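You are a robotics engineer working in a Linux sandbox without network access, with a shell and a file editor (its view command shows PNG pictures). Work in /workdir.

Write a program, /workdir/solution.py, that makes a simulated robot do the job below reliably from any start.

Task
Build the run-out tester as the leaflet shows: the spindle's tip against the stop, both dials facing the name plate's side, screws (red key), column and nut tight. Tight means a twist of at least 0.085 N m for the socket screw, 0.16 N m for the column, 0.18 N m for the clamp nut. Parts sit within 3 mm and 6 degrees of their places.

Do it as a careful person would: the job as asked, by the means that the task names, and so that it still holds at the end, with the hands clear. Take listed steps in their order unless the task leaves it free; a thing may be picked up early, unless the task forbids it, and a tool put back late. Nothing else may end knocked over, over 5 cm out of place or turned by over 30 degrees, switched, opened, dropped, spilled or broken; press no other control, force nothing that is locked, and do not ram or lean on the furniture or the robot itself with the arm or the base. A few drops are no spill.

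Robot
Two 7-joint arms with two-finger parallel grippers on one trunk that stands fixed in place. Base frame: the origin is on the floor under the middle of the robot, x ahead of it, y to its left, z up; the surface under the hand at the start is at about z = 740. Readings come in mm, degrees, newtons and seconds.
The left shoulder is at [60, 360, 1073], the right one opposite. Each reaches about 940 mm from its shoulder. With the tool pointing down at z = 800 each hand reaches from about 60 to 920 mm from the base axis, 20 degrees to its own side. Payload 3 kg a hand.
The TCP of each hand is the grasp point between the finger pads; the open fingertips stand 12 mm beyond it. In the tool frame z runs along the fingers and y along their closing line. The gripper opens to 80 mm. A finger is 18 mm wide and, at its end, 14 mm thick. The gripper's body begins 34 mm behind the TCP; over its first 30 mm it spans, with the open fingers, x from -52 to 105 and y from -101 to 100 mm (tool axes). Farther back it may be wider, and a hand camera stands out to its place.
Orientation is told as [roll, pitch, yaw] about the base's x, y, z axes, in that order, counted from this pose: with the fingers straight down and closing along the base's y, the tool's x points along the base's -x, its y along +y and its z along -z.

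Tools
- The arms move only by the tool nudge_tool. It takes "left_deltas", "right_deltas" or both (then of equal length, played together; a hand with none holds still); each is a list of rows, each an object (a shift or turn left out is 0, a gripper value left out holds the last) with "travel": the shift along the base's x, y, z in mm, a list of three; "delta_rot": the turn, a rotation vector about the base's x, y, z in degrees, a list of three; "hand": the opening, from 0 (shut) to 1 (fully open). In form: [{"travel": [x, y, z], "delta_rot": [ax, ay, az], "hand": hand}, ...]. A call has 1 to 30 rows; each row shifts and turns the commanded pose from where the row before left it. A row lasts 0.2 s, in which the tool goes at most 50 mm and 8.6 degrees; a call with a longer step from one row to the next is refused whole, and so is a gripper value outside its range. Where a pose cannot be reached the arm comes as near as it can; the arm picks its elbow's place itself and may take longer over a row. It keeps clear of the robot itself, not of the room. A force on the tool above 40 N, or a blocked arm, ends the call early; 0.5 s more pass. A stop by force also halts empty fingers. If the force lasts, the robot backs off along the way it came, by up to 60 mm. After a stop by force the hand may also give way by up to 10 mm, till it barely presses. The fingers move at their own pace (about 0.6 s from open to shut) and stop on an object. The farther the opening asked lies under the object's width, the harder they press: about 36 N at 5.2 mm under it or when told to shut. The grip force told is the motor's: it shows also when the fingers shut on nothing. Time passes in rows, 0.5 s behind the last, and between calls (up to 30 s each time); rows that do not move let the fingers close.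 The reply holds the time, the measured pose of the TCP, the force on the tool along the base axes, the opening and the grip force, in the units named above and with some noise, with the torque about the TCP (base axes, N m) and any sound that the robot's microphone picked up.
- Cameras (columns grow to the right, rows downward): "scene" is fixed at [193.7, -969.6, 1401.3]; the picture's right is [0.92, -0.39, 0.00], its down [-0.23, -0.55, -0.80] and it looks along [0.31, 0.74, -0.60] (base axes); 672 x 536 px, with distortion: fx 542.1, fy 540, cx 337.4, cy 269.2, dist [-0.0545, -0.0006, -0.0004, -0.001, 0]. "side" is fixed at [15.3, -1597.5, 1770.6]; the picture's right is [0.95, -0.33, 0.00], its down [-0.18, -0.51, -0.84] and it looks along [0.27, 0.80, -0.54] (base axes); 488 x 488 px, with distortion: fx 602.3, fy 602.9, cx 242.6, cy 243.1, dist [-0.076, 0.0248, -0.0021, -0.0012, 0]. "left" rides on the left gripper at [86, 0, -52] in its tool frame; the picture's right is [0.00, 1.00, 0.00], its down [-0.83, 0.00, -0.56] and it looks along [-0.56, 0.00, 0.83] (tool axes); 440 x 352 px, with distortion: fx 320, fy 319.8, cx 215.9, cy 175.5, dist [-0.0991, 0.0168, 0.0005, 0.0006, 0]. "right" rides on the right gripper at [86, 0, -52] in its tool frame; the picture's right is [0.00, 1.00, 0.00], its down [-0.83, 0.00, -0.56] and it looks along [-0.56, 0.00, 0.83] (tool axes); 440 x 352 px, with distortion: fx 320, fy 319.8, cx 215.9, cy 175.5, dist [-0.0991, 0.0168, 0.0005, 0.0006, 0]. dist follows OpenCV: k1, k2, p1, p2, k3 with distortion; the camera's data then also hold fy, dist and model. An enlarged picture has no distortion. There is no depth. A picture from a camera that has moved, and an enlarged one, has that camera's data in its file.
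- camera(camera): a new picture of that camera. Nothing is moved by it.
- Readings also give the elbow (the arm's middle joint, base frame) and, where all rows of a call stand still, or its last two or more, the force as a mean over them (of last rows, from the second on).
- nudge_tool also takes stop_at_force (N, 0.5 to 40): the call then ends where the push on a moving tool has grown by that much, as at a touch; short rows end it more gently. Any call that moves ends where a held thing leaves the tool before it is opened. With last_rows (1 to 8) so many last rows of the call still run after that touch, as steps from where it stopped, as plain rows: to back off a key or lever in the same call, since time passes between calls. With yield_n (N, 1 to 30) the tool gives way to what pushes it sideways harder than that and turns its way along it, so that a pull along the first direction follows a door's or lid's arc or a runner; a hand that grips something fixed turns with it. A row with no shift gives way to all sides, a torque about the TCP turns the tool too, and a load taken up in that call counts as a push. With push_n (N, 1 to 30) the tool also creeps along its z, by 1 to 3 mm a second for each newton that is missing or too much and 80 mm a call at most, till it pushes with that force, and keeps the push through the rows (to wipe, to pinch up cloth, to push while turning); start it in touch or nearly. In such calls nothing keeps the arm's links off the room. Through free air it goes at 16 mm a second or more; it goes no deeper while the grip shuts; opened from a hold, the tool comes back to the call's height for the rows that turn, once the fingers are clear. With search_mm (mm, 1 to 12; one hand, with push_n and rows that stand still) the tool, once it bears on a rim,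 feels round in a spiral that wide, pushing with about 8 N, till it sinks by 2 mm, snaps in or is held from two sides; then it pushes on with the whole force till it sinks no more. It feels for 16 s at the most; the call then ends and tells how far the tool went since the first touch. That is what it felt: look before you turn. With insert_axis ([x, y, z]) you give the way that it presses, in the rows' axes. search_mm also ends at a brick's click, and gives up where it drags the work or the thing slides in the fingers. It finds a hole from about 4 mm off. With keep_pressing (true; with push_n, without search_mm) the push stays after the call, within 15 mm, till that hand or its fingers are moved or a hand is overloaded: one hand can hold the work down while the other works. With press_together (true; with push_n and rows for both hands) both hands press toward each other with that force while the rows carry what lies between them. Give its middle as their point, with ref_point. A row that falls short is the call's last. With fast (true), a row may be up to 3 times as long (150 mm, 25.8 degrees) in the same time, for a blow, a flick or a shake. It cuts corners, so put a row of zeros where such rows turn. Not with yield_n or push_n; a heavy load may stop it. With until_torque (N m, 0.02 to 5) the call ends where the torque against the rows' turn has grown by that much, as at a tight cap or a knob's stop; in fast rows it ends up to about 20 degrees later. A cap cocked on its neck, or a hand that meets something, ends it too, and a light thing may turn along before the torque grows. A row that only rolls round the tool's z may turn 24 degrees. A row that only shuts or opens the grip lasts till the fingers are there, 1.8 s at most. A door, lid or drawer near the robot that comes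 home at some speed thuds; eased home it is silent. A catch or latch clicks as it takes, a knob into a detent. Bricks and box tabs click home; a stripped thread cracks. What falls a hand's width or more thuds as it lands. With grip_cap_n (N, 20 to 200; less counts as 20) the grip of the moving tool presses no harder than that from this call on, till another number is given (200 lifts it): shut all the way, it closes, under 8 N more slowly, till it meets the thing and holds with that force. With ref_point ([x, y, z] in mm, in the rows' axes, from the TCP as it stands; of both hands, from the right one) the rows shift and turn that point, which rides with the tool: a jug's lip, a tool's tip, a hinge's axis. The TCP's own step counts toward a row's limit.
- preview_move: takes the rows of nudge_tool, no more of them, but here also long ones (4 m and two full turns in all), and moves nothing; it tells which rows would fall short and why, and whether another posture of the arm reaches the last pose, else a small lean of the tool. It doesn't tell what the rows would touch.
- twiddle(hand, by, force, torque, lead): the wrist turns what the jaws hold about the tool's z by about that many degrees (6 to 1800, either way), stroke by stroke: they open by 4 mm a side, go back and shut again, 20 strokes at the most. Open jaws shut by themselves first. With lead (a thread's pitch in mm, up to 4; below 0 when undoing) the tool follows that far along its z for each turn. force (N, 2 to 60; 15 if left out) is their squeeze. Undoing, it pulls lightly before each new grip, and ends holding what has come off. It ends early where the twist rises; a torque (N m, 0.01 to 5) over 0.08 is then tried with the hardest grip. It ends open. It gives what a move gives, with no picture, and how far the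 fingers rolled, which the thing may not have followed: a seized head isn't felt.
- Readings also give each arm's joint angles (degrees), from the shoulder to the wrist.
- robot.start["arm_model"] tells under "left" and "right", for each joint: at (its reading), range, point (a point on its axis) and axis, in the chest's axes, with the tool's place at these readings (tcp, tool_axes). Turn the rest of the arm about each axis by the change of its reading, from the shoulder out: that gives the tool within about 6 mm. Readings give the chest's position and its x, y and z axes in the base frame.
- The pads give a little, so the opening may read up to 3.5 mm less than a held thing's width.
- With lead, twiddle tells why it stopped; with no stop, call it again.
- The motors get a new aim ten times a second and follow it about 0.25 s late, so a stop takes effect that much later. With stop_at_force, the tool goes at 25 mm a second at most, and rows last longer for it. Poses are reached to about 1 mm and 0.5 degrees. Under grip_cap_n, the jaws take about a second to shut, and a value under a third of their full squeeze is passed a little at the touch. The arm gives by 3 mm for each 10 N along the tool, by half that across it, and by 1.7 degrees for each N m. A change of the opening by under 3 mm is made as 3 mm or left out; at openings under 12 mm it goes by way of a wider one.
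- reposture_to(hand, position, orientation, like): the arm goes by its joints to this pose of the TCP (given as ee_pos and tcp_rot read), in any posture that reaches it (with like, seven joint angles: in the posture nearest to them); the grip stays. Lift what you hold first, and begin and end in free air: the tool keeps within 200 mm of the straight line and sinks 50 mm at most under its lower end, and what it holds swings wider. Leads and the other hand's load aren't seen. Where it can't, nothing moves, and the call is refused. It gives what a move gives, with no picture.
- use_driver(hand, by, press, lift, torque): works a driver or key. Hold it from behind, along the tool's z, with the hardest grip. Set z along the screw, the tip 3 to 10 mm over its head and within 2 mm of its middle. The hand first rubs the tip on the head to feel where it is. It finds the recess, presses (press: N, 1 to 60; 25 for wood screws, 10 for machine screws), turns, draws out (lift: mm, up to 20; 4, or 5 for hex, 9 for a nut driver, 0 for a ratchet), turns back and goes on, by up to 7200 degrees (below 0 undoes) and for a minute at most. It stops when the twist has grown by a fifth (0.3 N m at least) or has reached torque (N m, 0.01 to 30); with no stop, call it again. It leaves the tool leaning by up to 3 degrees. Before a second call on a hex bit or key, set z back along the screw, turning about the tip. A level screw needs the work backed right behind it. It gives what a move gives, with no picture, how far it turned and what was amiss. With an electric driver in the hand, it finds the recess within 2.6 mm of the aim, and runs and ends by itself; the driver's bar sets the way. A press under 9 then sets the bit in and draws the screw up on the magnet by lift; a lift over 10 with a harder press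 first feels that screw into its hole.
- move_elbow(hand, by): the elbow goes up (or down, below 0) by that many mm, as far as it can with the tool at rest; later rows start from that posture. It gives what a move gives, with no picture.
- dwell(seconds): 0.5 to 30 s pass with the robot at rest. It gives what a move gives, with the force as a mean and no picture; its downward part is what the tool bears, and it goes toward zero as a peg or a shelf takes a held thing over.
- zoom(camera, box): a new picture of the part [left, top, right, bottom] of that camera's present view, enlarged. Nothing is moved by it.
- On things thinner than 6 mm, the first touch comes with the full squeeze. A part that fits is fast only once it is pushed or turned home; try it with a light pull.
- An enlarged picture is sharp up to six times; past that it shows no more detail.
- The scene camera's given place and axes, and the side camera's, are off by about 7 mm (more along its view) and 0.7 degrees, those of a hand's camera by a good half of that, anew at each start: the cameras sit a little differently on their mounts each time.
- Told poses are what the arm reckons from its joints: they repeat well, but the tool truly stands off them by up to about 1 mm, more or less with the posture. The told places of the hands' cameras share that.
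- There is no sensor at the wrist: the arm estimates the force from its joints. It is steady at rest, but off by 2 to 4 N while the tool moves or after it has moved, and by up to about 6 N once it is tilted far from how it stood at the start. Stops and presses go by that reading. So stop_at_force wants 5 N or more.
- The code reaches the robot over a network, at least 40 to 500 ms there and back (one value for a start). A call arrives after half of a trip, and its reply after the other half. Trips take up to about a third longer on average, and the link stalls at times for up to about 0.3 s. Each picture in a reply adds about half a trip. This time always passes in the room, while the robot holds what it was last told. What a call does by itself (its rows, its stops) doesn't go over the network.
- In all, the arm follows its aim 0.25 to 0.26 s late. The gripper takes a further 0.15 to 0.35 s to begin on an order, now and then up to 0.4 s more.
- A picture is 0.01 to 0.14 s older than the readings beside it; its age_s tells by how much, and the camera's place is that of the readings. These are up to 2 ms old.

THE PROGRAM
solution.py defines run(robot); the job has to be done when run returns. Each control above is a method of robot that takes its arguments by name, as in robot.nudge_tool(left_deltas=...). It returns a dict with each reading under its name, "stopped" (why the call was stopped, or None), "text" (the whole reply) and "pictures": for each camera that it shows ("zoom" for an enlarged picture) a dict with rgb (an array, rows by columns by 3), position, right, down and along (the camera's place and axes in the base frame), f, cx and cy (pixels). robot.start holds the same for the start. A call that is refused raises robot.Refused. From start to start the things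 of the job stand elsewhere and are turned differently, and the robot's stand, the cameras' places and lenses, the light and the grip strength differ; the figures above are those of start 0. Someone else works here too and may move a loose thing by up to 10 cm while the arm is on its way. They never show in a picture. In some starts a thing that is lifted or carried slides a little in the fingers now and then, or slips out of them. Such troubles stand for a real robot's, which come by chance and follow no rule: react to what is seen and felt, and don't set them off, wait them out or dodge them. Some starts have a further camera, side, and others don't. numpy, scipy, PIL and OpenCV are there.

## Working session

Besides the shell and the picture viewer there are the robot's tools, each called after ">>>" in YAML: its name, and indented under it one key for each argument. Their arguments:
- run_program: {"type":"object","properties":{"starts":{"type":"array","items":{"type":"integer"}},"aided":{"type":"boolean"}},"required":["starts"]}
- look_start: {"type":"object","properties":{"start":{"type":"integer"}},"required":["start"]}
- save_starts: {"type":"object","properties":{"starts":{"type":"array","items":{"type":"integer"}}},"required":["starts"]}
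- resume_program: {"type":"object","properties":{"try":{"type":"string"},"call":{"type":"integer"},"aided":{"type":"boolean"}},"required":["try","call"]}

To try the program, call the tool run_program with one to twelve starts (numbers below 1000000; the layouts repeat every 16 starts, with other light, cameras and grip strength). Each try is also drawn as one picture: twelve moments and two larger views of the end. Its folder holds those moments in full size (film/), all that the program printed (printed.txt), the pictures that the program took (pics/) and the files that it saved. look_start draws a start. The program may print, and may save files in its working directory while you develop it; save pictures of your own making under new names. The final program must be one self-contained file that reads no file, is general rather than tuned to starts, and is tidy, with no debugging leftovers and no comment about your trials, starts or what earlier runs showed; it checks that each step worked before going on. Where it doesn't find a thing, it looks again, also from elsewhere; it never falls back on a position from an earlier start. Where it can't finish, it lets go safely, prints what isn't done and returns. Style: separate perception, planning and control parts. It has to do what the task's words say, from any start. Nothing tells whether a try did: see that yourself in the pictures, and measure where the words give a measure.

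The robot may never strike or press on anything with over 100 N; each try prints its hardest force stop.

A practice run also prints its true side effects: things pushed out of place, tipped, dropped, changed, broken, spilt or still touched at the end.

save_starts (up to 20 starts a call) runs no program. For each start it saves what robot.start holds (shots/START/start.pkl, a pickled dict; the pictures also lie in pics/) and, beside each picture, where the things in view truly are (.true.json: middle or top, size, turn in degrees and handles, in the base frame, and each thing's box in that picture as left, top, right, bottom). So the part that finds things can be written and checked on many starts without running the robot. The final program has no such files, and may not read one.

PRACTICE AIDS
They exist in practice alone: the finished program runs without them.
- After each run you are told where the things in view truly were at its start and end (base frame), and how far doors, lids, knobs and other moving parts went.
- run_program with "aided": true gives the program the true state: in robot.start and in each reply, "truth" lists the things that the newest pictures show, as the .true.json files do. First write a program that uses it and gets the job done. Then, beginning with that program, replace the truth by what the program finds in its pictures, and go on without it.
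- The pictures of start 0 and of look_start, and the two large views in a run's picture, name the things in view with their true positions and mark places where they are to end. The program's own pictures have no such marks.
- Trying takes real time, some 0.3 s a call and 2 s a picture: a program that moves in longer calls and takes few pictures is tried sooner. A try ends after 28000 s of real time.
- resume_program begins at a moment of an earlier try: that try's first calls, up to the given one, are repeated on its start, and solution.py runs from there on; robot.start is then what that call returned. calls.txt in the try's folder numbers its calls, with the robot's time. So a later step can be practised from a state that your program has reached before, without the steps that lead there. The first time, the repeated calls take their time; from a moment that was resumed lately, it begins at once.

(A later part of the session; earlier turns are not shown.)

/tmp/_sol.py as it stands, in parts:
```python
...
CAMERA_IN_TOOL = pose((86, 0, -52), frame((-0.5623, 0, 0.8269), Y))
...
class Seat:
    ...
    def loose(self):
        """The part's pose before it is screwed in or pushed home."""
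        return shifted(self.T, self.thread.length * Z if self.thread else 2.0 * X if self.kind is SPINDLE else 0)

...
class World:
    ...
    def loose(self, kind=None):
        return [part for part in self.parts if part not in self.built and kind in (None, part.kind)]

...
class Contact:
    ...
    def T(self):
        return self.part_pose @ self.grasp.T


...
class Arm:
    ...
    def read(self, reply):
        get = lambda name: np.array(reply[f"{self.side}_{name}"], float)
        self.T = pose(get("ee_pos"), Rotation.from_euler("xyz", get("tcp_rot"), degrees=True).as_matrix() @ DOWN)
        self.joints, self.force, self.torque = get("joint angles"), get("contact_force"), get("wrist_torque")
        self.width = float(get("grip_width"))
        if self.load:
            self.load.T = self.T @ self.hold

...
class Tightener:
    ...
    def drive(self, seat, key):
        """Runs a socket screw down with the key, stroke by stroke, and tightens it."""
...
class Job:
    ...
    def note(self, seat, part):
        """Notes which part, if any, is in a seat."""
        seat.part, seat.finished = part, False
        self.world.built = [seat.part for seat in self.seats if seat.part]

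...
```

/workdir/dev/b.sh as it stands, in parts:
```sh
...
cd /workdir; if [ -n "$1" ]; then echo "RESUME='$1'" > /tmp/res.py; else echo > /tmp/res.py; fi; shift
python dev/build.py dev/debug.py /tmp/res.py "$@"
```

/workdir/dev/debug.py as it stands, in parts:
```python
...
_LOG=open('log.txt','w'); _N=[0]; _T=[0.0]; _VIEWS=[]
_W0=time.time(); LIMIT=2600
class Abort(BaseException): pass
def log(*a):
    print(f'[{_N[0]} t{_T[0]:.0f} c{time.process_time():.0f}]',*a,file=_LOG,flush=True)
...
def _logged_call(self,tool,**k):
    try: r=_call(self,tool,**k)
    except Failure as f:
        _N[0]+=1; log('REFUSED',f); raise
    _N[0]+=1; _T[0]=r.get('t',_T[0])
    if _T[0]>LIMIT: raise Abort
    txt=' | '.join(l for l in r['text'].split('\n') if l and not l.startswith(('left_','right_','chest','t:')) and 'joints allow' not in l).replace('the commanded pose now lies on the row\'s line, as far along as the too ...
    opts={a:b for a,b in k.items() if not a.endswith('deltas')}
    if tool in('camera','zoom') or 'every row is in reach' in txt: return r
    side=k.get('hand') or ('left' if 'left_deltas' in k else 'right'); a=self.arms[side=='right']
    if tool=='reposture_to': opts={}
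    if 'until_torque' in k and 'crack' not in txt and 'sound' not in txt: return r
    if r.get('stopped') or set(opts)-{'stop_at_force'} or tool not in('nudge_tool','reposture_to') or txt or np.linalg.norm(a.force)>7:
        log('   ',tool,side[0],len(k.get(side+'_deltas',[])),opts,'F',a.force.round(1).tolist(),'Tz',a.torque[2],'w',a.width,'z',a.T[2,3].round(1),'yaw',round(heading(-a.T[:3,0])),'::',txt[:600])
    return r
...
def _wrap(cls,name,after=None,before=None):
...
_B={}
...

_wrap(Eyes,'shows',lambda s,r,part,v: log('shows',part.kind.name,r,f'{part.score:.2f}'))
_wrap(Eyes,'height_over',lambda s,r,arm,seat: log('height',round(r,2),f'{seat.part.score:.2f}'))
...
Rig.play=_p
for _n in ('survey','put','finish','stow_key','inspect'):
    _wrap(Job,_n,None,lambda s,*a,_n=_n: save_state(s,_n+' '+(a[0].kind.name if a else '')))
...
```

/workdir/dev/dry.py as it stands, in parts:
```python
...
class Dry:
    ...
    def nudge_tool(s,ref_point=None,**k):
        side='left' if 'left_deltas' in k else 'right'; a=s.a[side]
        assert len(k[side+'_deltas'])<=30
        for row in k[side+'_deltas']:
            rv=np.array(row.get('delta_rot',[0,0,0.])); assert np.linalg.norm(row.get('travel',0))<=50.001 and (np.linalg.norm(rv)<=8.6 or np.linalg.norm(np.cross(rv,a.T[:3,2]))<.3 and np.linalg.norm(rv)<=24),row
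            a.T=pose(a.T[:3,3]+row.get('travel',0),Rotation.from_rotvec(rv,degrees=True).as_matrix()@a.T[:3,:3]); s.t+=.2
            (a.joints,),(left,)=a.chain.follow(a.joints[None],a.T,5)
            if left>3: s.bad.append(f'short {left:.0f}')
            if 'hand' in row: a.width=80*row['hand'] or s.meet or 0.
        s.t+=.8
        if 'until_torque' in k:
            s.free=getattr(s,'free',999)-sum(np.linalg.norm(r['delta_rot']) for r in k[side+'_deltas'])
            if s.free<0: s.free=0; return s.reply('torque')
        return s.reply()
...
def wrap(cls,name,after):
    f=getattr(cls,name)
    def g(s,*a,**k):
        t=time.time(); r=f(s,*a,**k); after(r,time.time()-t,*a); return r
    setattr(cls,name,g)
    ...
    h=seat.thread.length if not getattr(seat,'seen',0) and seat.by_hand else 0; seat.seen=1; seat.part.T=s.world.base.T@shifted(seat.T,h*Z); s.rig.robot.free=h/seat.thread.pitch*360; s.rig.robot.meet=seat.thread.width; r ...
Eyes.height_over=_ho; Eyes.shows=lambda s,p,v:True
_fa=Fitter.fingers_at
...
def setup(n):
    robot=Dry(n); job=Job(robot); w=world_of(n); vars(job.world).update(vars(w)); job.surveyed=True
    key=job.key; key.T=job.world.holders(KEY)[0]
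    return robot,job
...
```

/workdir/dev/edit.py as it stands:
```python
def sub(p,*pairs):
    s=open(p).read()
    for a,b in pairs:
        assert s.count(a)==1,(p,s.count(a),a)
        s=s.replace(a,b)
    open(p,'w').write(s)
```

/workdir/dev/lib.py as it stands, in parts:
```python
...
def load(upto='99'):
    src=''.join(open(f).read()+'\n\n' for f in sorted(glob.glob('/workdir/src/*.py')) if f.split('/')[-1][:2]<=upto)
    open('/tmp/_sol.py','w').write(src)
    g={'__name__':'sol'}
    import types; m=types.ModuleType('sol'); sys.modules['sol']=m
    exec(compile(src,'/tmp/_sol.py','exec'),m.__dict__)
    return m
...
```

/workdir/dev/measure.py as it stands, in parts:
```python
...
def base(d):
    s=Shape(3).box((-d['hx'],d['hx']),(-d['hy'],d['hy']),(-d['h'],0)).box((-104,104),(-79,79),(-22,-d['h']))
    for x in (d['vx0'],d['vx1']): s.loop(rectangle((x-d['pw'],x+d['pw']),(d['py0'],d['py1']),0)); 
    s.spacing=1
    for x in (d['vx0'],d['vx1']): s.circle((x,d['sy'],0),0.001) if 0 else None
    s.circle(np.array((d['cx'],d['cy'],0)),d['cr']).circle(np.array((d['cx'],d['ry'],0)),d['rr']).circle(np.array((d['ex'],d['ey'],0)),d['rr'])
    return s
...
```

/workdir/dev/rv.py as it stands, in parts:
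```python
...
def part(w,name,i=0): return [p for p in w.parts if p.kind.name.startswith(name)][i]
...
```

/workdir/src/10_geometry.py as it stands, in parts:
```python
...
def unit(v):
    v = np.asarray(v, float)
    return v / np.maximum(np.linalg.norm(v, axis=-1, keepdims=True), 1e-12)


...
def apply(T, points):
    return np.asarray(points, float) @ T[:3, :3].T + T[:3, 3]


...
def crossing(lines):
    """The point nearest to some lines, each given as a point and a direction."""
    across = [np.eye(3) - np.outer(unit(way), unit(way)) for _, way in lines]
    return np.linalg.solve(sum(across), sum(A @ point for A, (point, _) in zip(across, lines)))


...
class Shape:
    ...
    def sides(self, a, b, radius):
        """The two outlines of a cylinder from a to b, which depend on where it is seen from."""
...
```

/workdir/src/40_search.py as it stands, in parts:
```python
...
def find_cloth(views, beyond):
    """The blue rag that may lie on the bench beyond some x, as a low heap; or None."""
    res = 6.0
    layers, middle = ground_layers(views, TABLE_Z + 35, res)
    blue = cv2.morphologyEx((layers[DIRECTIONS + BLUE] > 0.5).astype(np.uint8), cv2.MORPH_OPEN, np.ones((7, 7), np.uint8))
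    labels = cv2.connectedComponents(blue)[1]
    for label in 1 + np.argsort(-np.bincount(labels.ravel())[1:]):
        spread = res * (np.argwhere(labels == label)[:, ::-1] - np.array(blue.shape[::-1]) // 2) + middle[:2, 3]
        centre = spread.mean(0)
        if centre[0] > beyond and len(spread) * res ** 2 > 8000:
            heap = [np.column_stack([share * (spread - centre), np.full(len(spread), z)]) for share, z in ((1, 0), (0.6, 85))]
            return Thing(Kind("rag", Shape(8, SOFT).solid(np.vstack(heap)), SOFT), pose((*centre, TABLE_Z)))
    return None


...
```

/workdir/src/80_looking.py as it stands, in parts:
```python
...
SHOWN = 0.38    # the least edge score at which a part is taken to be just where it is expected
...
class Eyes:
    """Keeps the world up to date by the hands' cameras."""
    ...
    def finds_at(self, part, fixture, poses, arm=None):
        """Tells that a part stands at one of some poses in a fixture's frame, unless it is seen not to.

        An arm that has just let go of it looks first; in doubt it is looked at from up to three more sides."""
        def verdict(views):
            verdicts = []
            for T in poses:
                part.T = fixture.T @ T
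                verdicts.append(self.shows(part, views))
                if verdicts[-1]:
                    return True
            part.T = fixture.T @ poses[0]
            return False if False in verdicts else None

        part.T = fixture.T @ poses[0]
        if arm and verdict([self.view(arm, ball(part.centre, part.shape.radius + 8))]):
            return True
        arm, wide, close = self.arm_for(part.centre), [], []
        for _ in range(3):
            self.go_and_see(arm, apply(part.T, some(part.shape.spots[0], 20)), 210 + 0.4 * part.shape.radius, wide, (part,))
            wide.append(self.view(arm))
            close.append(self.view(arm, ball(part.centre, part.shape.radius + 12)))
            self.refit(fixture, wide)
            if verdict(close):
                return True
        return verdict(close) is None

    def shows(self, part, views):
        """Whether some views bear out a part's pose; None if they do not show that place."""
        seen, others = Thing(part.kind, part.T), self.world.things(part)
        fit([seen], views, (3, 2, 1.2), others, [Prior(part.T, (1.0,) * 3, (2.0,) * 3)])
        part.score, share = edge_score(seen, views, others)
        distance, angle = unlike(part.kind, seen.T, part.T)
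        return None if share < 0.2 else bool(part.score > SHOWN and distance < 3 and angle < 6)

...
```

View /tmp/m.png

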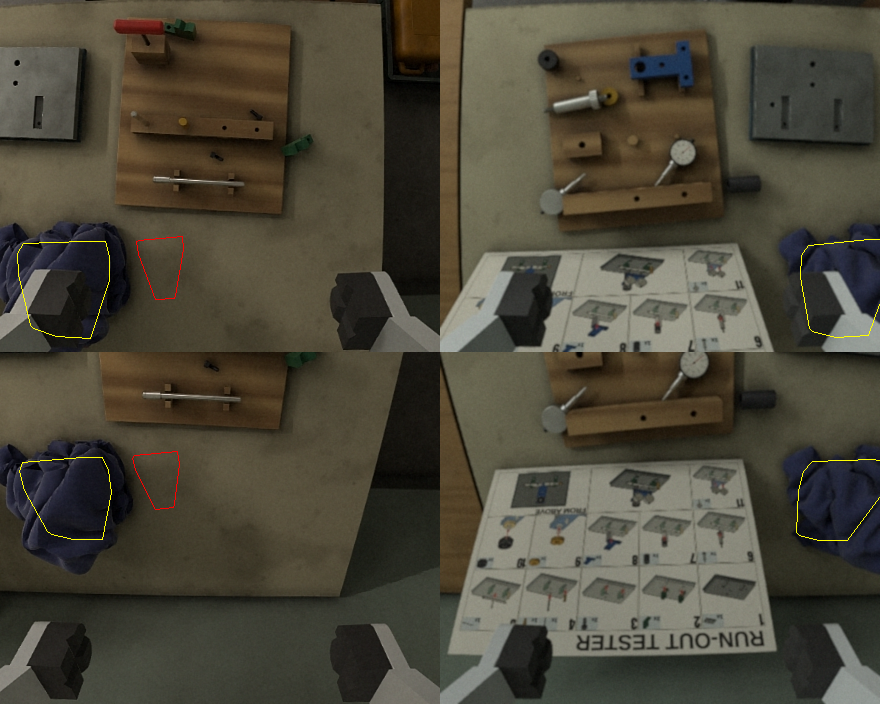

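```bash
cd /workdir && python - <<'E'
import sys; sys.path.insert(0,'dev')
from edit import sub
sub('src/40_search.py',
('''            heap = [np.column_stack([share * (spread - centre), np.full(len(spread), z)]) for share, z in ((1, 0), (0.6, 85))]
''','''            levels = ((spread - centre + 25 * unit(spread - centre + 1e-6), 0), (0.6 * (spread - centre), 85))
            heap = [np.column_stack([outline, np.full(len(outline), z)]) for outline, z in levels]
'''))
sub('src/80_looking.py',
('''        An arm that has just let go of it looks first; in doubt it is looked at from up to three more sides."""
        def verdict(views):''','''        An arm that has just let go of it looks first; in doubt it is looked at from up to three more sides.
        Without such an arm the part has been seen there before, and less will do."""
        least = SHOWN if arm else SHOWN - 0.08

        def verdict(views):'''),
('verdicts.append(self.shows(part, views))','verdicts.append(self.shows(part, views, least))'),
('def shows(self, part, views):','def shows(self, part, views, least):'),
('bool(part.score > SHOWN and distance < 3','bool(part.score > least and distance < 3'))
s=open('dev/debug.py').read()
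s=s.replace("_wrap(Eyes,'shows',lambda s,r,part,v:","_wrap(Eyes,'shows',lambda s,r,part,v,l:")
s=s.replace("for _n in ('survey'","""_wrap(Eyes,'socket',lambda s,r,arm,near: log('socket',f'{arm.load.score:.3f}',(crossing([r[0],(near,Z)])-near).round(2),r[1],'tip',arm.hold[:3,3].round(1)))
_wrap(Tightener,'enter',lambda s,r,arm,top,flat,off: log('enter',r,off,f'z{top[2]:.1f} q7',arm.joints[6],(arm.load.T[:3,3]-top).round(1),'F',arm.force.round(1)))
_wrap(Tightener,'find_socket',lambda s,r,arm,near: log('found',r.round(1),(r-near).round(1)))
_wrap(Tightener,'feel_tip',lambda s,r,arm,near: log('felt',arm.hold[:3,3].round(1),arm.force.round(1)))
_wrap(Tightener,'key_stroke',lambda s,r,arm,top,th: log('key_stroke',r,'q7',arm.joints[6],'Tz',_B['tz'],'w',arm.width,'z',arm.load.T[2,3].round(1)))
_wrap(Eyes,'alarm',lambda s,r,th,v: log('alarm waived',th.kind.name))
_wrap(Mover,'follow',lambda s,r,arm,poses: len(poses)>1 and log('followed',len(poses)))
for _n in ('survey'""")
s=s.replace("_N[0]+=1; log('REFUSED',f); raise","_N[0]+=1; log('REFUSED',f,np.round(k.get('like',0)),[a.joints.round() for a in self.arms]); raise")
s=s.replace("if tool=='reposture_to': opts={}","if tool=='reposture_to': opts={}\n    opts.pop('fast',None)")
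s=s.replace("LIMIT=2600","LIMIT=3000")
open('dev/debug.py','w').write(s)
s=open('dev/dry.py').read()
s=s.replace("Eyes.shows=lambda s,p,v:True","""Eyes.shows=lambda s,p,v,l:True
def _sock(s,arm,near): e=apply(arm.T,CAMERA_IN_TOOL[:3,3]); s.rig.robot.pics+=1; return (e,near-e),7
Eyes.socket=_sock
def _feel(s,arm,socket): s.rig.robot.free=2000
Tightener.feel_tip=_feel""")
s=s.replace("assert np.linalg.norm(row.get('travel',0))<=50.001 and (np.linalg.norm(rv)<=8.6 or","assert np.linalg.norm(row.get('travel',0))<=50.001 and (np.linalg.norm(rv)<=(25.8 if k.get('fast') else 8.6) or")
open('dev/dry.py','w').write(s)
E
grep -n "^def unit" -A3 src/10_geometry.py; time C=10.5 dev/par.sh dev/dry.py $(seq 0 15) 2>&1 | cut -c1-170
```

```text
8:def unit(v):
9-    v = np.asarray(v, float)
10-    return v / np.maximum(np.linalg.norm(v, axis=-1, keepdims=True), 1e-12)
11-
== layout 0
   short 40
   FAIL tighten the socket screw: no clear way was found @drive>bring>approach>travel
   FAIL tighten the socket screw: no clear way was found @drive>bring>approach>travel
   FAIL tighten the socket screw: no clear way was found @drive>bring>approach>travel
   FAIL put the key back: no clear way was found @stow>bring>fetch>uncover>locate>seen>_confirm>arm_for>park>retire>travel
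   short 540
   FAIL put the key back: no clear way was found @stow>bring>fetch>uncover>locate>seen>_confirm>arm_for>park>retire>travel
   FAIL put in the guide rod: a place cannot be looked at @put_in>bring>fetch>uncover>locate>seen>_confirm>go_and_see
   FAIL put in the guide rod: a place cannot be looked at @put_in>bring>fetch>uncover>locate>seen>_confirm>go_and_see
   FAIL put in the guide rod: a place cannot be looked at @put_in>bring>fetch>uncover>locate>seen>_confirm>go_and_see
   FAIL put in the end stop: a place cannot be looked at @put_in>bring>fetch>uncover>locate>seen>_confirm>go_and_see
   FAIL put in the end stop: a place cannot be looked at @put_in>bring>fetch>uncover>locate>seen>_confirm>go_and_see
   FAIL put in the end stop: a place cannot be looked at @put_in>bring>fetch>uncover>locate>seen>_confirm>go_and_see
   FAIL put in the spindle: a place cannot be looked at @put_in>bring>fetch>uncover>locate>seen>_confirm>go_and_see
   FAIL put in the spindle: a place cannot be looked at @put_in>bring>fetch>uncover>locate>seen>_confirm>go_and_see
   FAIL put in the spindle: a place cannot be looked at @put_in>bring>fetch>uncover>locate>seen>_confirm>go_and_see
   FAIL push the spindle against the stop: no clear way was found @push_home>__enter__>fingers_at>travel
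   short 538
   FAIL push the spindle against the stop: no clear way was found @push_home>__enter__>fingers_at>park>retire>travel
   FAIL push the spindle against the stop: no clear way was found @push_home>__enter__>fingers_at>park>retire>travel
   FAIL put in the column: no clear way was found @put_in>bring>fetch>uncover>locate>seen>_confirm>arm_for>park>retire>travel
   FAIL put in the column: no clear way was found @put_in>bring>fetch>uncover>locate>seen>_confirm>arm_for>park>retire>travel
   FAIL put in the column: no clear way was found @put_in>bring>fetch>uncover>locate>seen>_confirm>arm_for>park>retire>travel
   FAIL tighten the column: no clear way was found @tighten>turn_down>travel
   short 538
   FAIL tighten the column: no clear way was found @tighten>turn_down>travel
   short 538
   FAIL tighten the column: no clear way was found @tighten>turn_down>travel
   short 538
   FAIL put in the sleeve: no clear way was found @put_in>bring>fetch>uncover>locate>seen>_confirm>arm_for>park>retire>travel
   FAIL put in the sleeve: no clear way was found @put_in>bring>fetch>uncover>locate>seen>_confirm>arm_for>park>retire>travel
   FAIL put in the sleeve: no clear way was found @put_in>bring>fetch>uncover>locate>seen>_confirm>arm_for>park>retire>travel
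   FAIL put in the gauge arm: no clear way was found @put_in>bring>fetch>uncover>locate>seen>_confirm>arm_for>park>retire>travel
   FAIL put in the gauge arm: no clear way was found @put_in>bring>fetch>uncover>locate>seen>_confirm>arm_for>park>retire>travel
   FAIL put in the gauge arm: no clear way was found @put_in>bring>fetch>uncover>locate>seen>_confirm>arm_for>park>retire>travel
   FAIL put in the washer: no clear way was found @put_in>bring>fetch>uncover>locate>seen>_confirm>arm_for>park>retire>travel
   FAIL put in the washer: no clear way was found @put_in>bring>fetch>uncover>locate>seen>_confirm>arm_for>park>retire>travel
   FAIL put in the washer: no clear way was found @put_in>bring>fetch>uncover>locate>seen>_confirm>arm_for>park>retire>travel
   FAIL put in the clamp nut: no clear way was found @put_in>bring>fetch>uncover>locate>seen>_confirm>arm_for>park>retire>travel
   FAIL put in the clamp nut: no clear way was found @put_in>bring>fetch>uncover>locate>seen>_confirm>arm_for>park>retire>travel
   FAIL put in the clamp nut: no clear way was found @put_in>bring>fetch>uncover>locate>seen>_confirm>arm_for>park>retire>travel
   steady 1s left 75.0 right lean62 c0.2 camz0.9
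   FAIL tighten the clamp nut: no clear way was found @tighten>__enter__>fingers_at>park>retire>travel
   steady 1s left 75.0 right lean62 c0.3 camz-0.9
   FAIL tighten the clamp nut: no clear way was found @tighten>__enter__>fingers_at>park>retire>travel
   steady 0s left 75.0 right lean62 c0.4 camz0.9
   FAIL tighten the clamp nut: no clear way was found @tighten>__enter__>fingers_at>park>retire>travel
   FAIL put in the dial: no clear way was found @put_in>bring>fetch>uncover>locate>seen>_confirm>arm_for>park>retire>travel
   FAIL put in the dial: no clear way was found @put_in>bring>fetch>uncover>locate>seen>_confirm>arm_for>park>retire>travel
   FAIL put in the dial: no clear way was found @put_in>bring>fetch>uncover>locate>seen>_confirm>arm_for>park>retire>travel
   FAIL put in the dial: no clear way was found @put_in>bring>fetch>uncover>locate>seen>_confirm>arm_for>park>retire>travel
   FAIL put in the dial: no clear way was found @put_in>bring>fetch>uncover>locate>seen>_confirm>arm_for>park>retire>travel
   FAIL put in the dial: no clear way was found @put_in>bring>fetch>uncover>locate>seen>_confirm>arm_for>park>retire>travel
   FAIL check the finished tester: no clear way was found @audit>finds_at>arm_for>park>retire>travel
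   FAIL check the finished tester: no clear way was found @audit>finds_at>arm_for>park>retire>travel
   FAIL check the finished tester: no clear way was found @audit>finds_at>arm_for>park>retire>travel
   sim 292s calls 167 pics 33 repost 29 cpu 21
== layout 1
   plan vee block tilt0 1s None
   aside vee block 11s 7.8 r w44 o56 lean15 c0.2 | r w44 o56 lean15 c0.3 rough
   plan socket screw tilt82 5s None
   aside socket screw 1s 4.0 l w10 o22 lean8 c2.0 | l w10 o22 lean8 c0.0
   short 14
   steady 1s left 112.5 right lean72 c2.1 camz-1.0
   sim 1275s calls 709 pics 113 repost 111 cpu 48
== layout 2
   plan socket screw tilt82 1s None
   aside socket screw 1s 5.1 l w22 o34 lean0 c0.3 | l w22 o34 lean0 c0.0 rough
   plan clamp nut tilt0 5s None
   aside clamp nut 6s 2.3 r w32 o44 lean30 c1.5 | r w32 o44 lean30 c0.5
   steady 2s right 97.5 left lean62 c0.2 camz-0.9
   sim 1464s calls 807 pics 124 repost 124 cpu 50
== layout 3
   plan socket screw tilt82 1s None
   aside socket screw 2s 5.7 l w22 o34 lean0 c1.0 | l w22 o34 lean0 c0.0 rough
   FAIL tighten the socket screw: no clear way was found @drive>bring>approach>travel
   plan clamp nut tilt0 8s None
   aside clamp nut 2s 1.5 r w32 o44 lean30 c0.8 | r w32 o44 lean30 c0.5
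   steady 4s left 112.5 right lean62 c0.2 camz-0.9
   sim 1298s calls 728 pics 116 repost 120 cpu 100
== layout 4
   plan socket screw tilt82 1s None
   aside socket screw 4s 12.1 l w23 o35 lean15 c2.3 | l w23 o35 lean15 c0.2 rough
   FAIL tighten the socket screw: the key does not turn the screw @drive>run_down
   short 7
   FAIL tighten the socket screw: no clear way was found @drive>bring>approach>travel
   FAIL tighten the socket screw: no clear way was found @drive>bring>approach>travel
   FAIL tighten the socket screw: a place cannot be looked at @drive>bring>fetch>uncover>locate>seen>_confirm>go_and_see
   short 39
   FAIL tighten the socket screw: a place cannot be looked at @drive>bring>fetch>uncover>locate>seen>_confirm>go_and_see
   FAIL tighten the socket screw: a place cannot be looked at @drive>bring>fetch>uncover>locate>seen>_confirm>go_and_see
   FAIL put the key back: a place cannot be looked at @stow>bring>fetch>uncover>locate>seen>_confirm>go_and_see
   FAIL put the key back: a place cannot be looked at @stow>bring>fetch>uncover>locate>seen>_confirm>go_and_see
   FAIL put in the guide rod: a place cannot be looked at @put_in>bring>fetch>uncover>locate>seen>_confirm>go_and_see
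   FAIL put in the guide rod: a place cannot be looked at @put_in>bring>fetch>uncover>locate>seen>_confirm>go_and_see
   FAIL put in the guide rod: a place cannot be looked at @put_in>bring>fetch>uncover>locate>seen>_confirm>go_and_see
   FAIL put in the end stop: a place cannot be looked at @put_in>bring>fetch>uncover>locate>seen>_confirm>go_and_see
   FAIL put in the end stop: a place cannot be looked at @put_in>bring>fetch>uncover>locate>seen>_confirm>go_and_see
   FAIL put in the end stop: a place cannot be looked at @put_in>bring>fetch>uncover>locate>seen>_confirm>go_and_see
   FAIL put in the spindle: a place cannot be looked at @put_in>bring>fetch>uncover>locate>seen>_confirm>go_and_see
   FAIL put in the spindle: a place cannot be looked at @put_in>bring>fetch>uncover>locate>seen>_confirm>go_and_see
   FAIL put in the spindle: a place cannot be looked at @put_in>bring>fetch>uncover>locate>seen>_confirm>go_and_see
   FAIL push the spindle against the stop: no clear way was found @push_home>__enter__>fingers_at>travel
   short 37
   FAIL push the spindle against the stop: no clear way was found @push_home>__enter__>fingers_at>park>retire>travel
   FAIL push the spindle against the stop: no clear way was found @push_home>__enter__>fingers_at>travel
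   short 37
   FAIL put in the column: no clear way was found @put_in>bring>fetch>uncover>locate>seen>_confirm>arm_for>park>retire>travel
   FAIL put in the column: no clear way was found @put_in>bring>fetch>uncover>locate>seen>_confirm>arm_for>park>retire>travel
   FAIL put in the column: no clear way was found @put_in>bring>fetch>uncover>locate>seen>_confirm>arm_for>park>retire>travel
   FAIL tighten the column: no clear way was found @tighten>turn_down>travel
   short 37
   FAIL tighten the column: no clear way was found @tighten>turn_down>travel
   short 37
   FAIL tighten the column: no clear way was found @tighten>turn_down>travel
   short 37
   FAIL put in the sleeve: no clear way was found @put_in>bring>fetch>uncover>locate>seen>_confirm>arm_for>park>retire>travel
   FAIL put in the sleeve: no clear way was found @put_in>bring>fetch>uncover>locate>seen>_confirm>arm_for>park>retire>travel
   FAIL put in the sleeve: no clear way was found @put_in>bring>fetch>uncover>locate>seen>_confirm>arm_for>park>retire>travel
   FAIL put in the gauge arm: no clear way was found @put_in>bring>fetch>uncover>locate>seen>_confirm>arm_for>park>retire>travel
   FAIL put in the gauge arm: no clear way was found @put_in>bring>fetch>uncover>locate>seen>_confirm>arm_for>park>retire>travel
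   FAIL put in the gauge arm: no clear way was found @put_in>bring>fetch>uncover>locate>seen>_confirm>arm_for>park>retire>travel
   FAIL put in the washer: no clear way was found @put_in>bring>fetch>uncover>locate>seen>_confirm>arm_for>park>retire>travel
   FAIL put in the washer: no clear way was found @put_in>bring>fetch>uncover>locate>seen>_confirm>arm_for>park>retire>travel
   FAIL put in the washer: no clear way was found @put_in>bring>fetch>uncover>locate>seen>_confirm>arm_for>park>retire>travel
   FAIL put in the clamp nut: no clear way was found @put_in>bring>fetch>uncover>locate>seen>_confirm>arm_for>park>retire>travel
   FAIL put in the clamp nut: no clear way was found @put_in>bring>fetch>uncover>locate>seen>_confirm>arm_for>park>retire>travel
   FAIL put in the clamp nut: no clear way was found @put_in>bring>fetch>uncover>locate>seen>_confirm>arm_for>park>retire>travel
   steady 1s left 60.0 right lean62 c1.6 camz0.9
   FAIL tighten the clamp nut: no clear way was found @tighten>__enter__>fingers_at>park>retire>travel
   steady 1s NONE
   FAIL tighten the clamp nut: no clear way was found @tighten>turn_down>travel
   short 37
   steady 1s NONE
   FAIL tighten the clamp nut: no clear way was found @tighten>turn_down>travel
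   short 37
   FAIL put in the dial: no clear way was found @put_in>bring>fetch>uncover>locate>seen>_confirm>arm_for>park>retire>travel
   FAIL put in the dial: no clear way was found @put_in>bring>fetch>uncover>locate>seen>_confirm>arm_for>park>retire>travel
   FAIL put in the dial: no clear way was found @put_in>bring>fetch>uncover>locate>seen>_confirm>arm_for>park>retire>travel
   FAIL put in the dial: no clear way was found @put_in>bring>fetch>uncover>locate>seen>_confirm>arm_for>park>retire>travel
   FAIL put in the dial: no clear way was found @put_in>bring>fetch>uncover>locate>seen>_confirm>arm_for>park>retire>travel
   FAIL put in the dial: no clear way was found @put_in>bring>fetch>uncover>locate>seen>_confirm>arm_for>park>retire>travel
   FAIL check the finished tester: a place cannot be looked at @audit>finds_at>go_and_see
   FAIL check the finished tester: a place cannot be looked at @audit>finds_at>go_and_see
   FAIL check the finished tester: a place cannot be looked at @audit>finds_at>go_and_see
   sim 552s calls 303 pics 62 repost 36 cpu 45
== layout 5
   plan socket screw tilt82 6s None
   aside socket screw 1s 4.4 l w10 o14 lean7 c2.6 | l w10 o22 lean7 c0.0
   plan clamp nut tilt34 4s None
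   aside clamp nut 3s 3.0 r w32 o44 lean22 c2.0 | r w32 o44 lean21 c0.4
   steady 1s right 67.5 left lean52 c0.5 camz0.8
   strokes clamp nut right 67.5
   sim 1300s calls 763 pics 113 repost 114 cpu 67
== layout 6
   plan socket screw tilt82 5s 13.0 l w10 o22 lean37 c1.1 | l w10 o22 lean45 c9.8
   aside socket screw 0s 2.1 l w10 o22 lean22 c0.7 | l w10 o22 lean22 c0.3
   short 50
   FAIL tighten the socket screw: no clear way was found @drive>bring>approach>travel
   FAIL tighten the socket screw: no clear way was found @drive>bring>approach>travel
   FAIL tighten the socket screw: no clear way was found @drive>bring>approach>travel
   FAIL put the key back: a place cannot be looked at @stow>bring>fetch>uncover>locate>seen>_confirm>go_and_see
   short 335
   FAIL put the key back: a place cannot be looked at @stow>bring>fetch>uncover>locate>seen>_confirm>go_and_see
   FAIL put in the guide rod: a place cannot be looked at @put_in>bring>fetch>uncover>locate>seen>_confirm>go_and_see
   FAIL put in the guide rod: a place cannot be looked at @put_in>bring>fetch>uncover>locate>seen>_confirm>go_and_see
   FAIL put in the guide rod: a place cannot be looked at @put_in>bring>fetch>uncover>locate>seen>_confirm>go_and_see
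   FAIL put in the end stop: a place cannot be looked at @put_in>bring>fetch>uncover>locate>seen>_confirm>go_and_see
   FAIL put in the end stop: a place cannot be looked at @put_in>bring>fetch>uncover>locate>seen>_confirm>go_and_see
   FAIL put in the end stop: a place cannot be looked at @put_in>bring>fetch>uncover>locate>seen>_confirm>go_and_see
   FAIL put in the spindle: a place cannot be looked at @put_in>bring>fetch>uncover>locate>seen>_confirm>go_and_see
   FAIL put in the spindle: a place cannot be looked at @put_in>bring>fetch>uncover>locate>seen>_confirm>go_and_see
   FAIL put in the spindle: a place cannot be looked at @put_in>bring>fetch>uncover>locate>seen>_confirm>go_and_see
< truncated lines 179-419 >
...lt82 1s None
   aside socket screw 3s 7.7 l w23 o35 lean15 c0.6 | l w23 o35 lean15 c0.1 rough
   steady 3s right 112.5 left lean62 c0.3 camz-0.9
   plan dial tilt90 3s None
   aside dial 1s 6.0 r w41 o53 lean0 c1.8 | r w41 o53 lean0 c1.0
   sim 1413s calls 786 pics 120 repost 121 cpu 77
== layout 12
   plan socket screw tilt82 7s 15.3 l w10 o17 lean22 c2.7 | l w10 o22 lean60 c11.1
   aside socket screw 2s 2.7 l w10 o17 lean7 c0.9 | l w10 o22 lean7 c0.0
   FAIL tighten the socket screw: the key does not turn the screw @drive>run_down
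   short 15
   FAIL tighten the socket screw: no clear way was found @drive>bring>approach>travel
   FAIL tighten the socket screw: no clear way was found @drive>bring>approach>travel
   FAIL tighten the socket screw: a place cannot be looked at @drive>bring>fetch>uncover>locate>seen>_confirm>go_and_see
   short 684
   FAIL tighten the socket screw: a place cannot be looked at @drive>bring>fetch>uncover>locate>seen>_confirm>go_and_see
   FAIL tighten the socket screw: a place cannot be looked at @drive>bring>fetch>uncover>locate>seen>_confirm>go_and_see
   FAIL put the key back: a place cannot be looked at @stow>bring>fetch>uncover>locate>seen>_confirm>go_and_see
   FAIL put the key back: a place cannot be looked at @stow>bring>fetch>uncover>locate>seen>_confirm>go_and_see
   FAIL put in the guide rod: a place cannot be looked at @put_in>bring>fetch>uncover>locate>seen>_confirm>go_and_see
   FAIL put in the guide rod: a place cannot be looked at @put_in>bring>fetch>uncover>locate>seen>_confirm>go_and_see
   FAIL put in the guide rod: a place cannot be looked at @put_in>bring>fetch>uncover>locate>seen>_confirm>go_and_see
   FAIL put in the end stop: a place cannot be looked at @put_in>bring>fetch>uncover>locate>seen>_confirm>go_and_see
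   FAIL put in the end stop: a place cannot be looked at @put_in>bring>fetch>uncover>locate>seen>_confirm>go_and_see
   FAIL put in the end stop: a place cannot be looked at @put_in>bring>fetch>uncover>locate>seen>_confirm>go_and_see
   FAIL put in the spindle: a place cannot be looked at @put_in>bring>fetch>uncover>locate>seen>_confirm>go_and_see
   FAIL put in the spindle: a place cannot be looked at @put_in>bring>fetch>uncover>locate>seen>_confirm>go_and_see
   FAIL put in the spindle: a place cannot be looked at @put_in>bring>fetch>uncover>locate>seen>_confirm>go_and_see
   FAIL push the spindle against the stop: no clear way was found @push_home>__enter__>fingers_at>park>retire>travel
   FAIL push the spindle against the stop: no clear way was found @push_home>__enter__>fingers_at>travel
   short 683
   FAIL push the spindle against the stop: no clear way was found @push_home>__enter__>fingers_at>park>retire>travel
   FAIL put in the column: no clear way was found @put_in>bring>fetch>uncover>locate>seen>_confirm>arm_for>park>retire>travel
   FAIL put in the column: no clear way was found @put_in>bring>fetch>uncover>locate>seen>_confirm>arm_for>park>retire>travel
   FAIL put in the column: no clear way was found @put_in>bring>fetch>uncover>locate>seen>_confirm>arm_for>park>retire>travel
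   FAIL tighten the column: no clear way was found @tighten>turn_down>travel
   short 683
   FAIL tighten the column: no clear way was found @tighten>turn_down>travel
   short 683
   FAIL tighten the column: no clear way was found @tighten>turn_down>travel
   short 683
   FAIL put in the sleeve: no clear way was found @put_in>bring>fetch>uncover>locate>seen>_confirm>arm_for>park>retire>travel
   FAIL put in the sleeve: no clear way was found @put_in>bring>fetch>uncover>locate>seen>_confirm>arm_for>park>retire>travel
   FAIL put in the sleeve: no clear way was found @put_in>bring>fetch>uncover>locate>seen>_confirm>arm_for>park>retire>travel
   FAIL put in the gauge arm: no clear way was found @put_in>bring>fetch>uncover>locate>seen>_confirm>arm_for>park>retire>travel
   FAIL put in the gauge arm: no clear way was found @put_in>bring>fetch>uncover>locate>seen>_confirm>arm_for>park>retire>travel
   FAIL put in the gauge arm: no clear way was found @put_in>bring>fetch>uncover>locate>seen>_confirm>arm_for>park>retire>travel
   FAIL put in the washer: no clear way was found @put_in>bring>fetch>uncover>locate>seen>_confirm>arm_for>park>retire>travel
   FAIL put in the washer: no clear way was found @put_in>bring>fetch>uncover>locate>seen>_confirm>arm_for>park>retire>travel
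   FAIL put in the washer: no clear way was found @put_in>bring>fetch>uncover>locate>seen>_confirm>arm_for>park>retire>travel
   FAIL put in the clamp nut: no clear way was found @put_in>bring>fetch>uncover>locate>seen>_confirm>arm_for>park>retire>travel
   FAIL put in the clamp nut: no clear way was found @put_in>bring>fetch>uncover>locate>seen>_confirm>arm_for>park>retire>travel
   FAIL put in the clamp nut: no clear way was found @put_in>bring>fetch>uncover>locate>seen>_confirm>arm_for>park>retire>travel
   steady 1s left 67.5 right lean52 c1.4 camz0.8
   FAIL tighten the clamp nut: no clear way was found @tighten>__enter__>fingers_at>park>retire>travel
   steady 1s left 82.5 right lean82 c2.7 camz1.0
   FAIL tighten the clamp nut: no clear way was found @tighten>__enter__>fingers_at>park>retire>travel
   steady 0s NONE
   FAIL tighten the clamp nut: no clear way was found @tighten>turn_down>travel
   short 683
   FAIL put in the dial: no clear way was found @put_in>bring>fetch>uncover>locate>seen>_confirm>arm_for>park>retire>travel
   FAIL put in the dial: no clear way was found @put_in>bring>fetch>uncover>locate>seen>_confirm>arm_for>park>retire>travel
   FAIL put in the dial: no clear way was found @put_in>bring>fetch>uncover>locate>seen>_confirm>arm_for>park>retire>travel
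   FAIL put in the dial: no clear way was found @put_in>bring>fetch>uncover>locate>seen>_confirm>arm_for>park>retire>travel
   FAIL put in the dial: no clear way was found @put_in>bring>fetch>uncover>locate>seen>_confirm>arm_for>park>retire>travel
   FAIL put in the dial: no clear way was found @put_in>bring>fetch>uncover>locate>seen>_confirm>arm_for>park>retire>travel
   FAIL check the finished tester: a place cannot be looked at @audit>finds_at>go_and_see
   FAIL check the finished tester: a place cannot be looked at @audit>finds_at>go_and_see
   FAIL check the finished tester: a place cannot be looked at @audit>finds_at>go_and_see
   sim 534s calls 296 pics 62 repost 34 cpu 47
== layout 13
   plan socket screw tilt82 1s None
   aside socket screw 2s 6.5 l w23 o35 lean0 c0.8 | l w23 o35 lean0 c0.0 rough
   plan socket screw tilt82 0s None
   aside socket screw 1s 6.7 l w23 o35 lean15 c0.7 | l w23 o35 lean15 c0.2 rough
   plan clamp nut tilt0 7s None
   aside clamp nut 5s 1.6 r w32 o44 lean30 c0.9 | r w32 o44 lean30 c0.5
   steady 3s left 112.5 right lean72 c1.6 camz-1.0
   plan dial tilt90 1s None
   aside dial 1s 4.7 r w48 o60 lean0 c0.0 | r w48 o60 lean0 c0.0 rough
   sim 1324s calls 746 pics 117 repost 116 cpu 60
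== layout 14
   plan socket screw tilt82 1s None
   aside socket screw 5s 14.6 l w22 o34 lean15 c0.4 | l w22 o34 lean15 c0.1 rough
   short 10
   FAIL tighten the socket screw: no clear way was found @drive>bring>approach>travel
   FAIL tighten the socket screw: no clear way was found @drive>bring>approach>travel
   FAIL tighten the socket screw: no clear way was found @drive>bring>approach>travel
   FAIL put the key back: a place cannot be looked at @stow>bring>fetch>uncover>locate>seen>_confirm>go_and_see
   short 133
   FAIL put the key back: a place cannot be looked at @stow>bring>fetch>uncover>locate>seen>_confirm>go_and_see
   FAIL put in the guide rod: a place cannot be looked at @put_in>bring>fetch>uncover>locate>seen>_confirm>go_and_see
   FAIL put in the guide rod: a place cannot be looked at @put_in>bring>fetch>uncover>locate>seen>_confirm>go_and_see
   FAIL put in the guide rod: a place cannot be looked at @put_in>bring>fetch>uncover>locate>seen>_confirm>go_and_see
   FAIL put in the end stop: a place cannot be looked at @put_in>bring>fetch>uncover>locate>seen>_confirm>go_and_see
   FAIL put in the end stop: a place cannot be looked at @put_in>bring>fetch>uncover>locate>seen>_confirm>go_and_see
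   FAIL put in the end stop: a place cannot be looked at @put_in>bring>fetch>uncover>locate>seen>_confirm>go_and_see
   FAIL put in the spindle: a place cannot be looked at @put_in>bring>fetch>uncover>locate>seen>_confirm>go_and_see
   FAIL put in the spindle: a place cannot be looked at @put_in>bring>fetch>uncover>locate>seen>_confirm>go_and_see
   FAIL put in the spindle: a place cannot be looked at @put_in>bring>fetch>uncover>locate>seen>_confirm>go_and_see
   FAIL push the spindle against the stop: no clear way was found @push_home>__enter__>fingers_at>park>retire>travel
   FAIL push the spindle against the stop: no clear way was found @push_home>__enter__>fingers_at>travel
   short 133
   FAIL push the spindle against the stop: no clear way was found @push_home>__enter__>fingers_at>park>retire>travel
   FAIL put in the column: no clear way was found @put_in>bring>fetch>uncover>locate>seen>_confirm>arm_for>park>retire>travel
   FAIL put in the column: no clear way was found @put_in>bring>fetch>uncover>locate>seen>_confirm>arm_for>park>retire>travel
   FAIL put in the column: no clear way was found @put_in>bring>fetch>uncover>locate>seen>_confirm>arm_for>park>retire>travel
   steady 1s left 75.0 right lean62 c0.5 camz0.9
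   sim 1005s calls 591 pics 75 repost 82 cpu 49
== layout 15
   short 9
   FAIL tighten the socket screw: no clear way was found @drive>bring>approach>travel
   FAIL tighten the socket screw: no clear way was found @drive>bring>approach>travel
   FAIL tighten the socket screw: no clear way was found @drive>bring>approach>travel
   FAIL put the key back: a place cannot be looked at @stow>bring>fetch>uncover>locate>seen>_confirm>go_and_see
   short 610
   FAIL put the key back: a place cannot be looked at @stow>bring>fetch>uncover>locate>seen>_confirm>go_and_see
   FAIL put in the guide rod: a place cannot be looked at @put_in>bring>fetch>uncover>locate>seen>_confirm>go_and_see
   FAIL put in the guide rod: a place cannot be looked at @put_in>bring>fetch>uncover>locate>seen>_confirm>go_and_see
   FAIL put in the guide rod: a place cannot be looked at @put_in>bring>fetch>uncover>locate>seen>_confirm>go_and_see
   FAIL put in the end stop: a place cannot be looked at @put_in>bring>fetch>uncover>locate>seen>_confirm>go_and_see
   FAIL put in the end stop: a place cannot be looked at @put_in>bring>fetch>uncover>locate>seen>_confirm>go_and_see
   FAIL put in the end stop: a place cannot be looked at @put_in>bring>fetch>uncover>locate>seen>_confirm>go_and_see
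   FAIL put in the spindle: a place cannot be looked at @put_in>bring>fetch>uncover>locate>seen>_confirm>go_and_see
   FAIL put in the spindle: a place cannot be looked at @put_in>bring>fetch>uncover>locate>seen>_confirm>go_and_see
   FAIL put in the spindle: a place cannot be looked at @put_in>bring>fetch>uncover>locate>seen>_confirm>go_and_see
   FAIL push the spindle against the stop: no clear way was found @push_home>__enter__>fingers_at>park>retire>travel
   FAIL push the spindle against the stop: no clear way was found @push_home>__enter__>fingers_at>travel
   short 607
   FAIL push the spindle against the stop: no clear way was found @push_home>__enter__>fingers_at>park>retire>travel
   FAIL put in the column: no clear way was found @put_in>bring>fetch>uncover>locate>seen>_confirm>arm_for>park>retire>travel
   FAIL put in the column: no clear way was found @put_in>bring>fetch>uncover>locate>seen>_confirm>arm_for>park>retire>travel
   FAIL put in the column: no clear way was found @put_in>bring>fetch>uncover>locate>seen>_confirm>arm_for>park>retire>travel
   FAIL tighten the column: no clear way was found @tighten>park>retire>travel
   FAIL tighten the column: no clear way was found @tighten>park>retire>travel
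   FAIL tighten the column: no clear way was found @tighten>park>retire>travel
   FAIL put in the sleeve: no clear way was found @put_in>bring>fetch>uncover>locate>seen>_confirm>arm_for>park>retire>travel
   FAIL put in the sleeve: no clear way was found @put_in>bring>fetch>uncover>locate>seen>_confirm>arm_for>park>retire>travel
   FAIL put in the sleeve: no clear way was found @put_in>bring>fetch>uncover>locate>seen>_confirm>arm_for>park>retire>travel
   FAIL put in the gauge arm: no clear way was found @put_in>bring>fetch>uncover>locate>seen>_confirm>arm_for>park>retire>travel
   FAIL put in the gauge arm: no clear way was found @put_in>bring>fetch>uncover>locate>seen>_confirm>arm_for>park>retire>travel
   FAIL put in the gauge arm: no clear way was found @put_in>bring>fetch>uncover>locate>seen>_confirm>arm_for>park>retire>travel
   FAIL put in the washer: no clear way was found @put_in>bring>fetch>uncover>locate>seen>_confirm>arm_for>park>retire>travel
   FAIL put in the washer: no clear way was found @put_in>bring>fetch>uncover>locate>seen>_confirm>arm_for>park>retire>travel
   FAIL put in the washer: no clear way was found @put_in>bring>fetch>uncover>locate>seen>_confirm>arm_for>park>retire>travel
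   FAIL put in the clamp nut: no clear way was found @put_in>bring>fetch>uncover>locate>seen>_confirm>arm_for>park>retire>travel
   FAIL put in the clamp nut: no clear way was found @put_in>bring>fetch>uncover>locate>seen>_confirm>arm_for>park>retire>travel
   FAIL put in the clamp nut: no clear way was found @put_in>bring>fetch>uncover>locate>seen>_confirm>arm_for>park>retire>travel
   steady 1s left 67.5 right lean82 c0.2 camz1.0
   FAIL tighten the clamp nut: no clear way was found @tighten>__enter__>fingers_at>park>retire>travel
   steady 0s NONE
   FAIL tighten the clamp nut: no clear way was found @tighten>park>retire>travel
   steady 0s NONE
   FAIL tighten the clamp nut: no clear way was found @tighten>park>retire>travel
   FAIL put in the dial: no clear way was found @put_in>bring>fetch>uncover>locate>seen>_confirm>arm_for>park>retire>travel
   FAIL put in the dial: no clear way was found @put_in>bring>fetch>uncover>locate>seen>_confirm>arm_for>park>retire>travel
   FAIL put in the dial: no clear way was found @put_in>bring>fetch>uncover>locate>seen>_confirm>arm_for>park>retire>travel
   FAIL put in the dial: no clear way was found @put_in>bring>fetch>uncover>locate>seen>_confirm>arm_for>park>retire>travel
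   FAIL put in the dial: no clear way was found @put_in>bring>fetch>uncover>locate>seen>_confirm>arm_for>park>retire>travel
   FAIL put in the dial: no clear way was found @put_in>bring>fetch>uncover>locate>seen>_confirm>arm_for>park>retire>travel
   FAIL check the finished tester: no clear way was found @audit>finds_at>arm_for>park>retire>travel
   FAIL check the finished tester: no clear way was found @audit>finds_at>arm_for>park>retire>travel
   FAIL check the finished tester: no clear way was found @audit>finds_at>arm_for>park>retire>travel
   sim 280s calls 164 pics 33 repost 29 cpu 32
real	6m53.757s
user	13m29.787s
sys	0m0.407s
```

```bash
cd /workdir && cat > /tmp/t.py <<'E'
import sys; sys.path.insert(0,'/workdir/dev')
from dry import *
robot,job=setup(int(sys.argv[1])); w=job.world
for seat in job.seats[:4]:
    p=w.loose(seat.kind)[0]; p.T=w.base.T@seat.loose; job.note(seat,p)
wrap(Tightener,'swing_over',lambda r,t,arm,*a: print('back',arm.joints.round(),robot.bad[:1]))
wrap(Tightener,'key_stroke',lambda r,t,arm,*a: print('    forth',arm.joints.round(),robot.bad[:1]))
job.tightener.drive(job.seats[2],job.key)
E
python /tmp/t.py 0 2>&1 | tail -24 | cut -c1-150; python - <<'E'
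import sys; sys.path.insert(0,'/workdir/dev')
import glob,json
fs=sorted(glob.glob('/workdir/runs/036_start69/pics/*.json')); print(len(fs)); print(open(fs[3]).read()[:600])
E
```

```text
back [  -7.   86.   91.   98.  -86.   90. -209.] ['short 40']
back [  -7.   86.   91.   98.  -86.   90. -209.] ['short 40']
    forth [  -6.   86.   89.   98.  -87.   88. -209.] ['short 40']
back [  -7.   86.   91.   98.  -86.   91. -209.] ['short 40']
    forth [  -6.   86.   89.   98.  -87.   88. -209.] ['short 40']
back [  -7.   86.   91.   98.  -86.   91. -209.] ['short 40']
    forth [  -6.   86.   89.   98.  -86.   88. -209.] ['short 40']
back [  -7.   86.   91.   98.  -86.   91. -209.] ['short 40']
    forth [  -6.   86.   89.   98.  -86.   88. -209.] ['short 40']
back [  -7.   86.   91.   98.  -86.   91. -209.] ['short 40']
    forth [  -6.   86.   89.   98.  -86.   88. -209.] ['short 40']
back [  -7.   86.   91.   98.  -86.   91. -209.] ['short 40']
    forth [  -6.   86.   89.   98.  -86.   88. -209.] ['short 40']
back [  -7.   86.   91.   98.  -86.   91. -209.] ['short 40']
    forth [  -8.   85.   88.   99.  -86.   87. -209.] ['short 40']
168
{"position": [485.8, 296.0, 1027.5], "right": [0.0013, -1.0, -0.001], "down": [-0.826, -0.0017, 0.5638], "along": [-0.5638, 0.0, -0.826], "f": 486.0, "cx": 209.4, "cy": 207.6, "age_s": 0.047}
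```

```bash
cd /workdir && python /tmp/t.py 0 2>&1 | head -14 | cut -c1-150;  python /tmp/t.py 5 2>&1 | head -8 | cut -c1-150; grep -n "def arc" -A8 src/10_geometry.py
```

```text
back [  -7.   86.   91.   98.  -86.   90. -209.] ['short 40']
back [  -7.   86.   91.   98.  -86.   90. -209.] ['short 40']
    forth [  -6.   86.   89.   98.  -87.   88. -209.] ['short 40']
back [  -7.   86.   91.   98.  -86.   91. -209.] ['short 40']
    forth [  -6.   86.   89.   98.  -87.   88. -209.] ['short 40']
back [  -7.   86.   91.   98.  -86.   91. -209.] ['short 40']
    forth [  -6.   86.   89.   98.  -86.   88. -209.] ['short 40']
back [  -7.   86.   91.   98.  -86.   91. -209.] ['short 40']
    forth [  -6.   86.   89.   98.  -86.   88. -209.] ['short 40']
back [  -7.   86.   91.   98.  -86.   91. -209.] ['short 40']
    forth [  -6.   86.   89.   98.  -86.   88. -209.] ['short 40']
back [  -7.   86.   91.   98.  -86.   91. -209.] ['short 40']
    forth [  -6.   86.   89.   98.  -86.   88. -209.] ['short 40']
back [  -7.   86.   91.   98.  -86.   91. -209.] ['short 40']
back [  39.   12.   17.  131.   -6.   38. -199.] []
back [  39.   12.   17.  131.   -6.   38. -199.] []
    forth [ 81.  15. -24. 131.  11.  35.  97.] []
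back [  48.   12.    8.  131.   -3.   37. -193.] []
    forth [ 90.  17. -33. 131.  16.  36.  95.] []
back [  56.   12.    0.  131.   -0.   37. -192.] []
    forth [ 99.  19. -42. 131.  22.  37.  93.] []
back [  62.   12.   -6.  131.    2.   37. -189.] []
79:def arc(T, about, angle, step):
80-    """The poses of a turn about the vertical through a point, from T (left out) on, at most step degrees apart."""
81-    return [twisted(T, (0, 0, 0, 0, 0, np.radians(a)), about) for a in np.linspace(0, angle, int(np.ceil(abs(angle) / step)) + 1)[1:]]
82-
83-
84-def gap(A, B):
85-    """The distance and the angle between two poses."""
86-    cosine = (np.trace(A[:3, :3].T @ B[:3, :3]) - 1) / 2
87-    return float(np.linalg.norm(A[:3, 3] - B[:3, 3])), float(np.degrees(np.arccos(np.clip(cosine, -1, 1))))
```

```bash
cd /workdir && cat >> /tmp/t.py <<'E'
E
sed -i 's/^job.tightener.drive.*/_p=Rig.play\ndef p(s,arm,path,opening=None,**o):\n    q=arm.joints; r=_p(s,arm,path,opening,**o); print("play",len(path),q.round(),arm.joints.round(),robot.bad[:1]); return r\nRig.play=p\njob.tightener.drive(job.seats[2],job.key)/' /tmp/t.py; python /tmp/t.py 0 2>&1 | head -12 | cut -c1-190
```

```text
play 1 [  44.  -13.    1.  148.    0.   44. -165.] [  44.  -13.    1.  148.    0.   44. -165.] []
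play 2 [ 45.  -9.   2. 159.   1.  31. -48.] [ 45.  -5.   2. 159.   0.  26. -48.] []
play 6 [ 45.  -5.   2. 159.   0.  26. -48.] [ 45.  -1.   2. 159.   0.  22. -48.] []
play 1 [ 45.  -1.   2. 159.   0.  22. -48.] [ 45.  -1.   2. 159.   0.  22. -48.] []
play 6 [ 45.  -1.   2. 159.   0.  22. -48.] [ 45. -13.   2. 158.   1.  35. -48.] []
play 1 [ 45. -13.   2. 158.   1.  35. -48.] [ 45. -14.   1. 157.   1.  37. -49.] []
play 1 [  51.   27.    3.  102.   -2.   51. -185.] [  51.   30.    3.  103.   -2.   48. -185.] []
play 9 [  51.   30.    3.  103.   -2.   48. -185.] [  -7.   86.   91.   98.  -86.   90. -209.] ['short 40']
back [  -7.   86.   91.   98.  -86.   90. -209.] ['short 40']
play 2 [  -7.   86.   91.   98.  -86.   90. -209.] [  -7.   86.   91.   98.  -86.   90. -209.] ['short 40']
back [  -7.   86.   91.   98.  -86.   90. -209.] ['short 40']
play 3 [  -7.   86.   91.   98.  -86.   90. -209.] [  -8.   95.   97.   99.  -95.   97. -209.] ['short 40']
```

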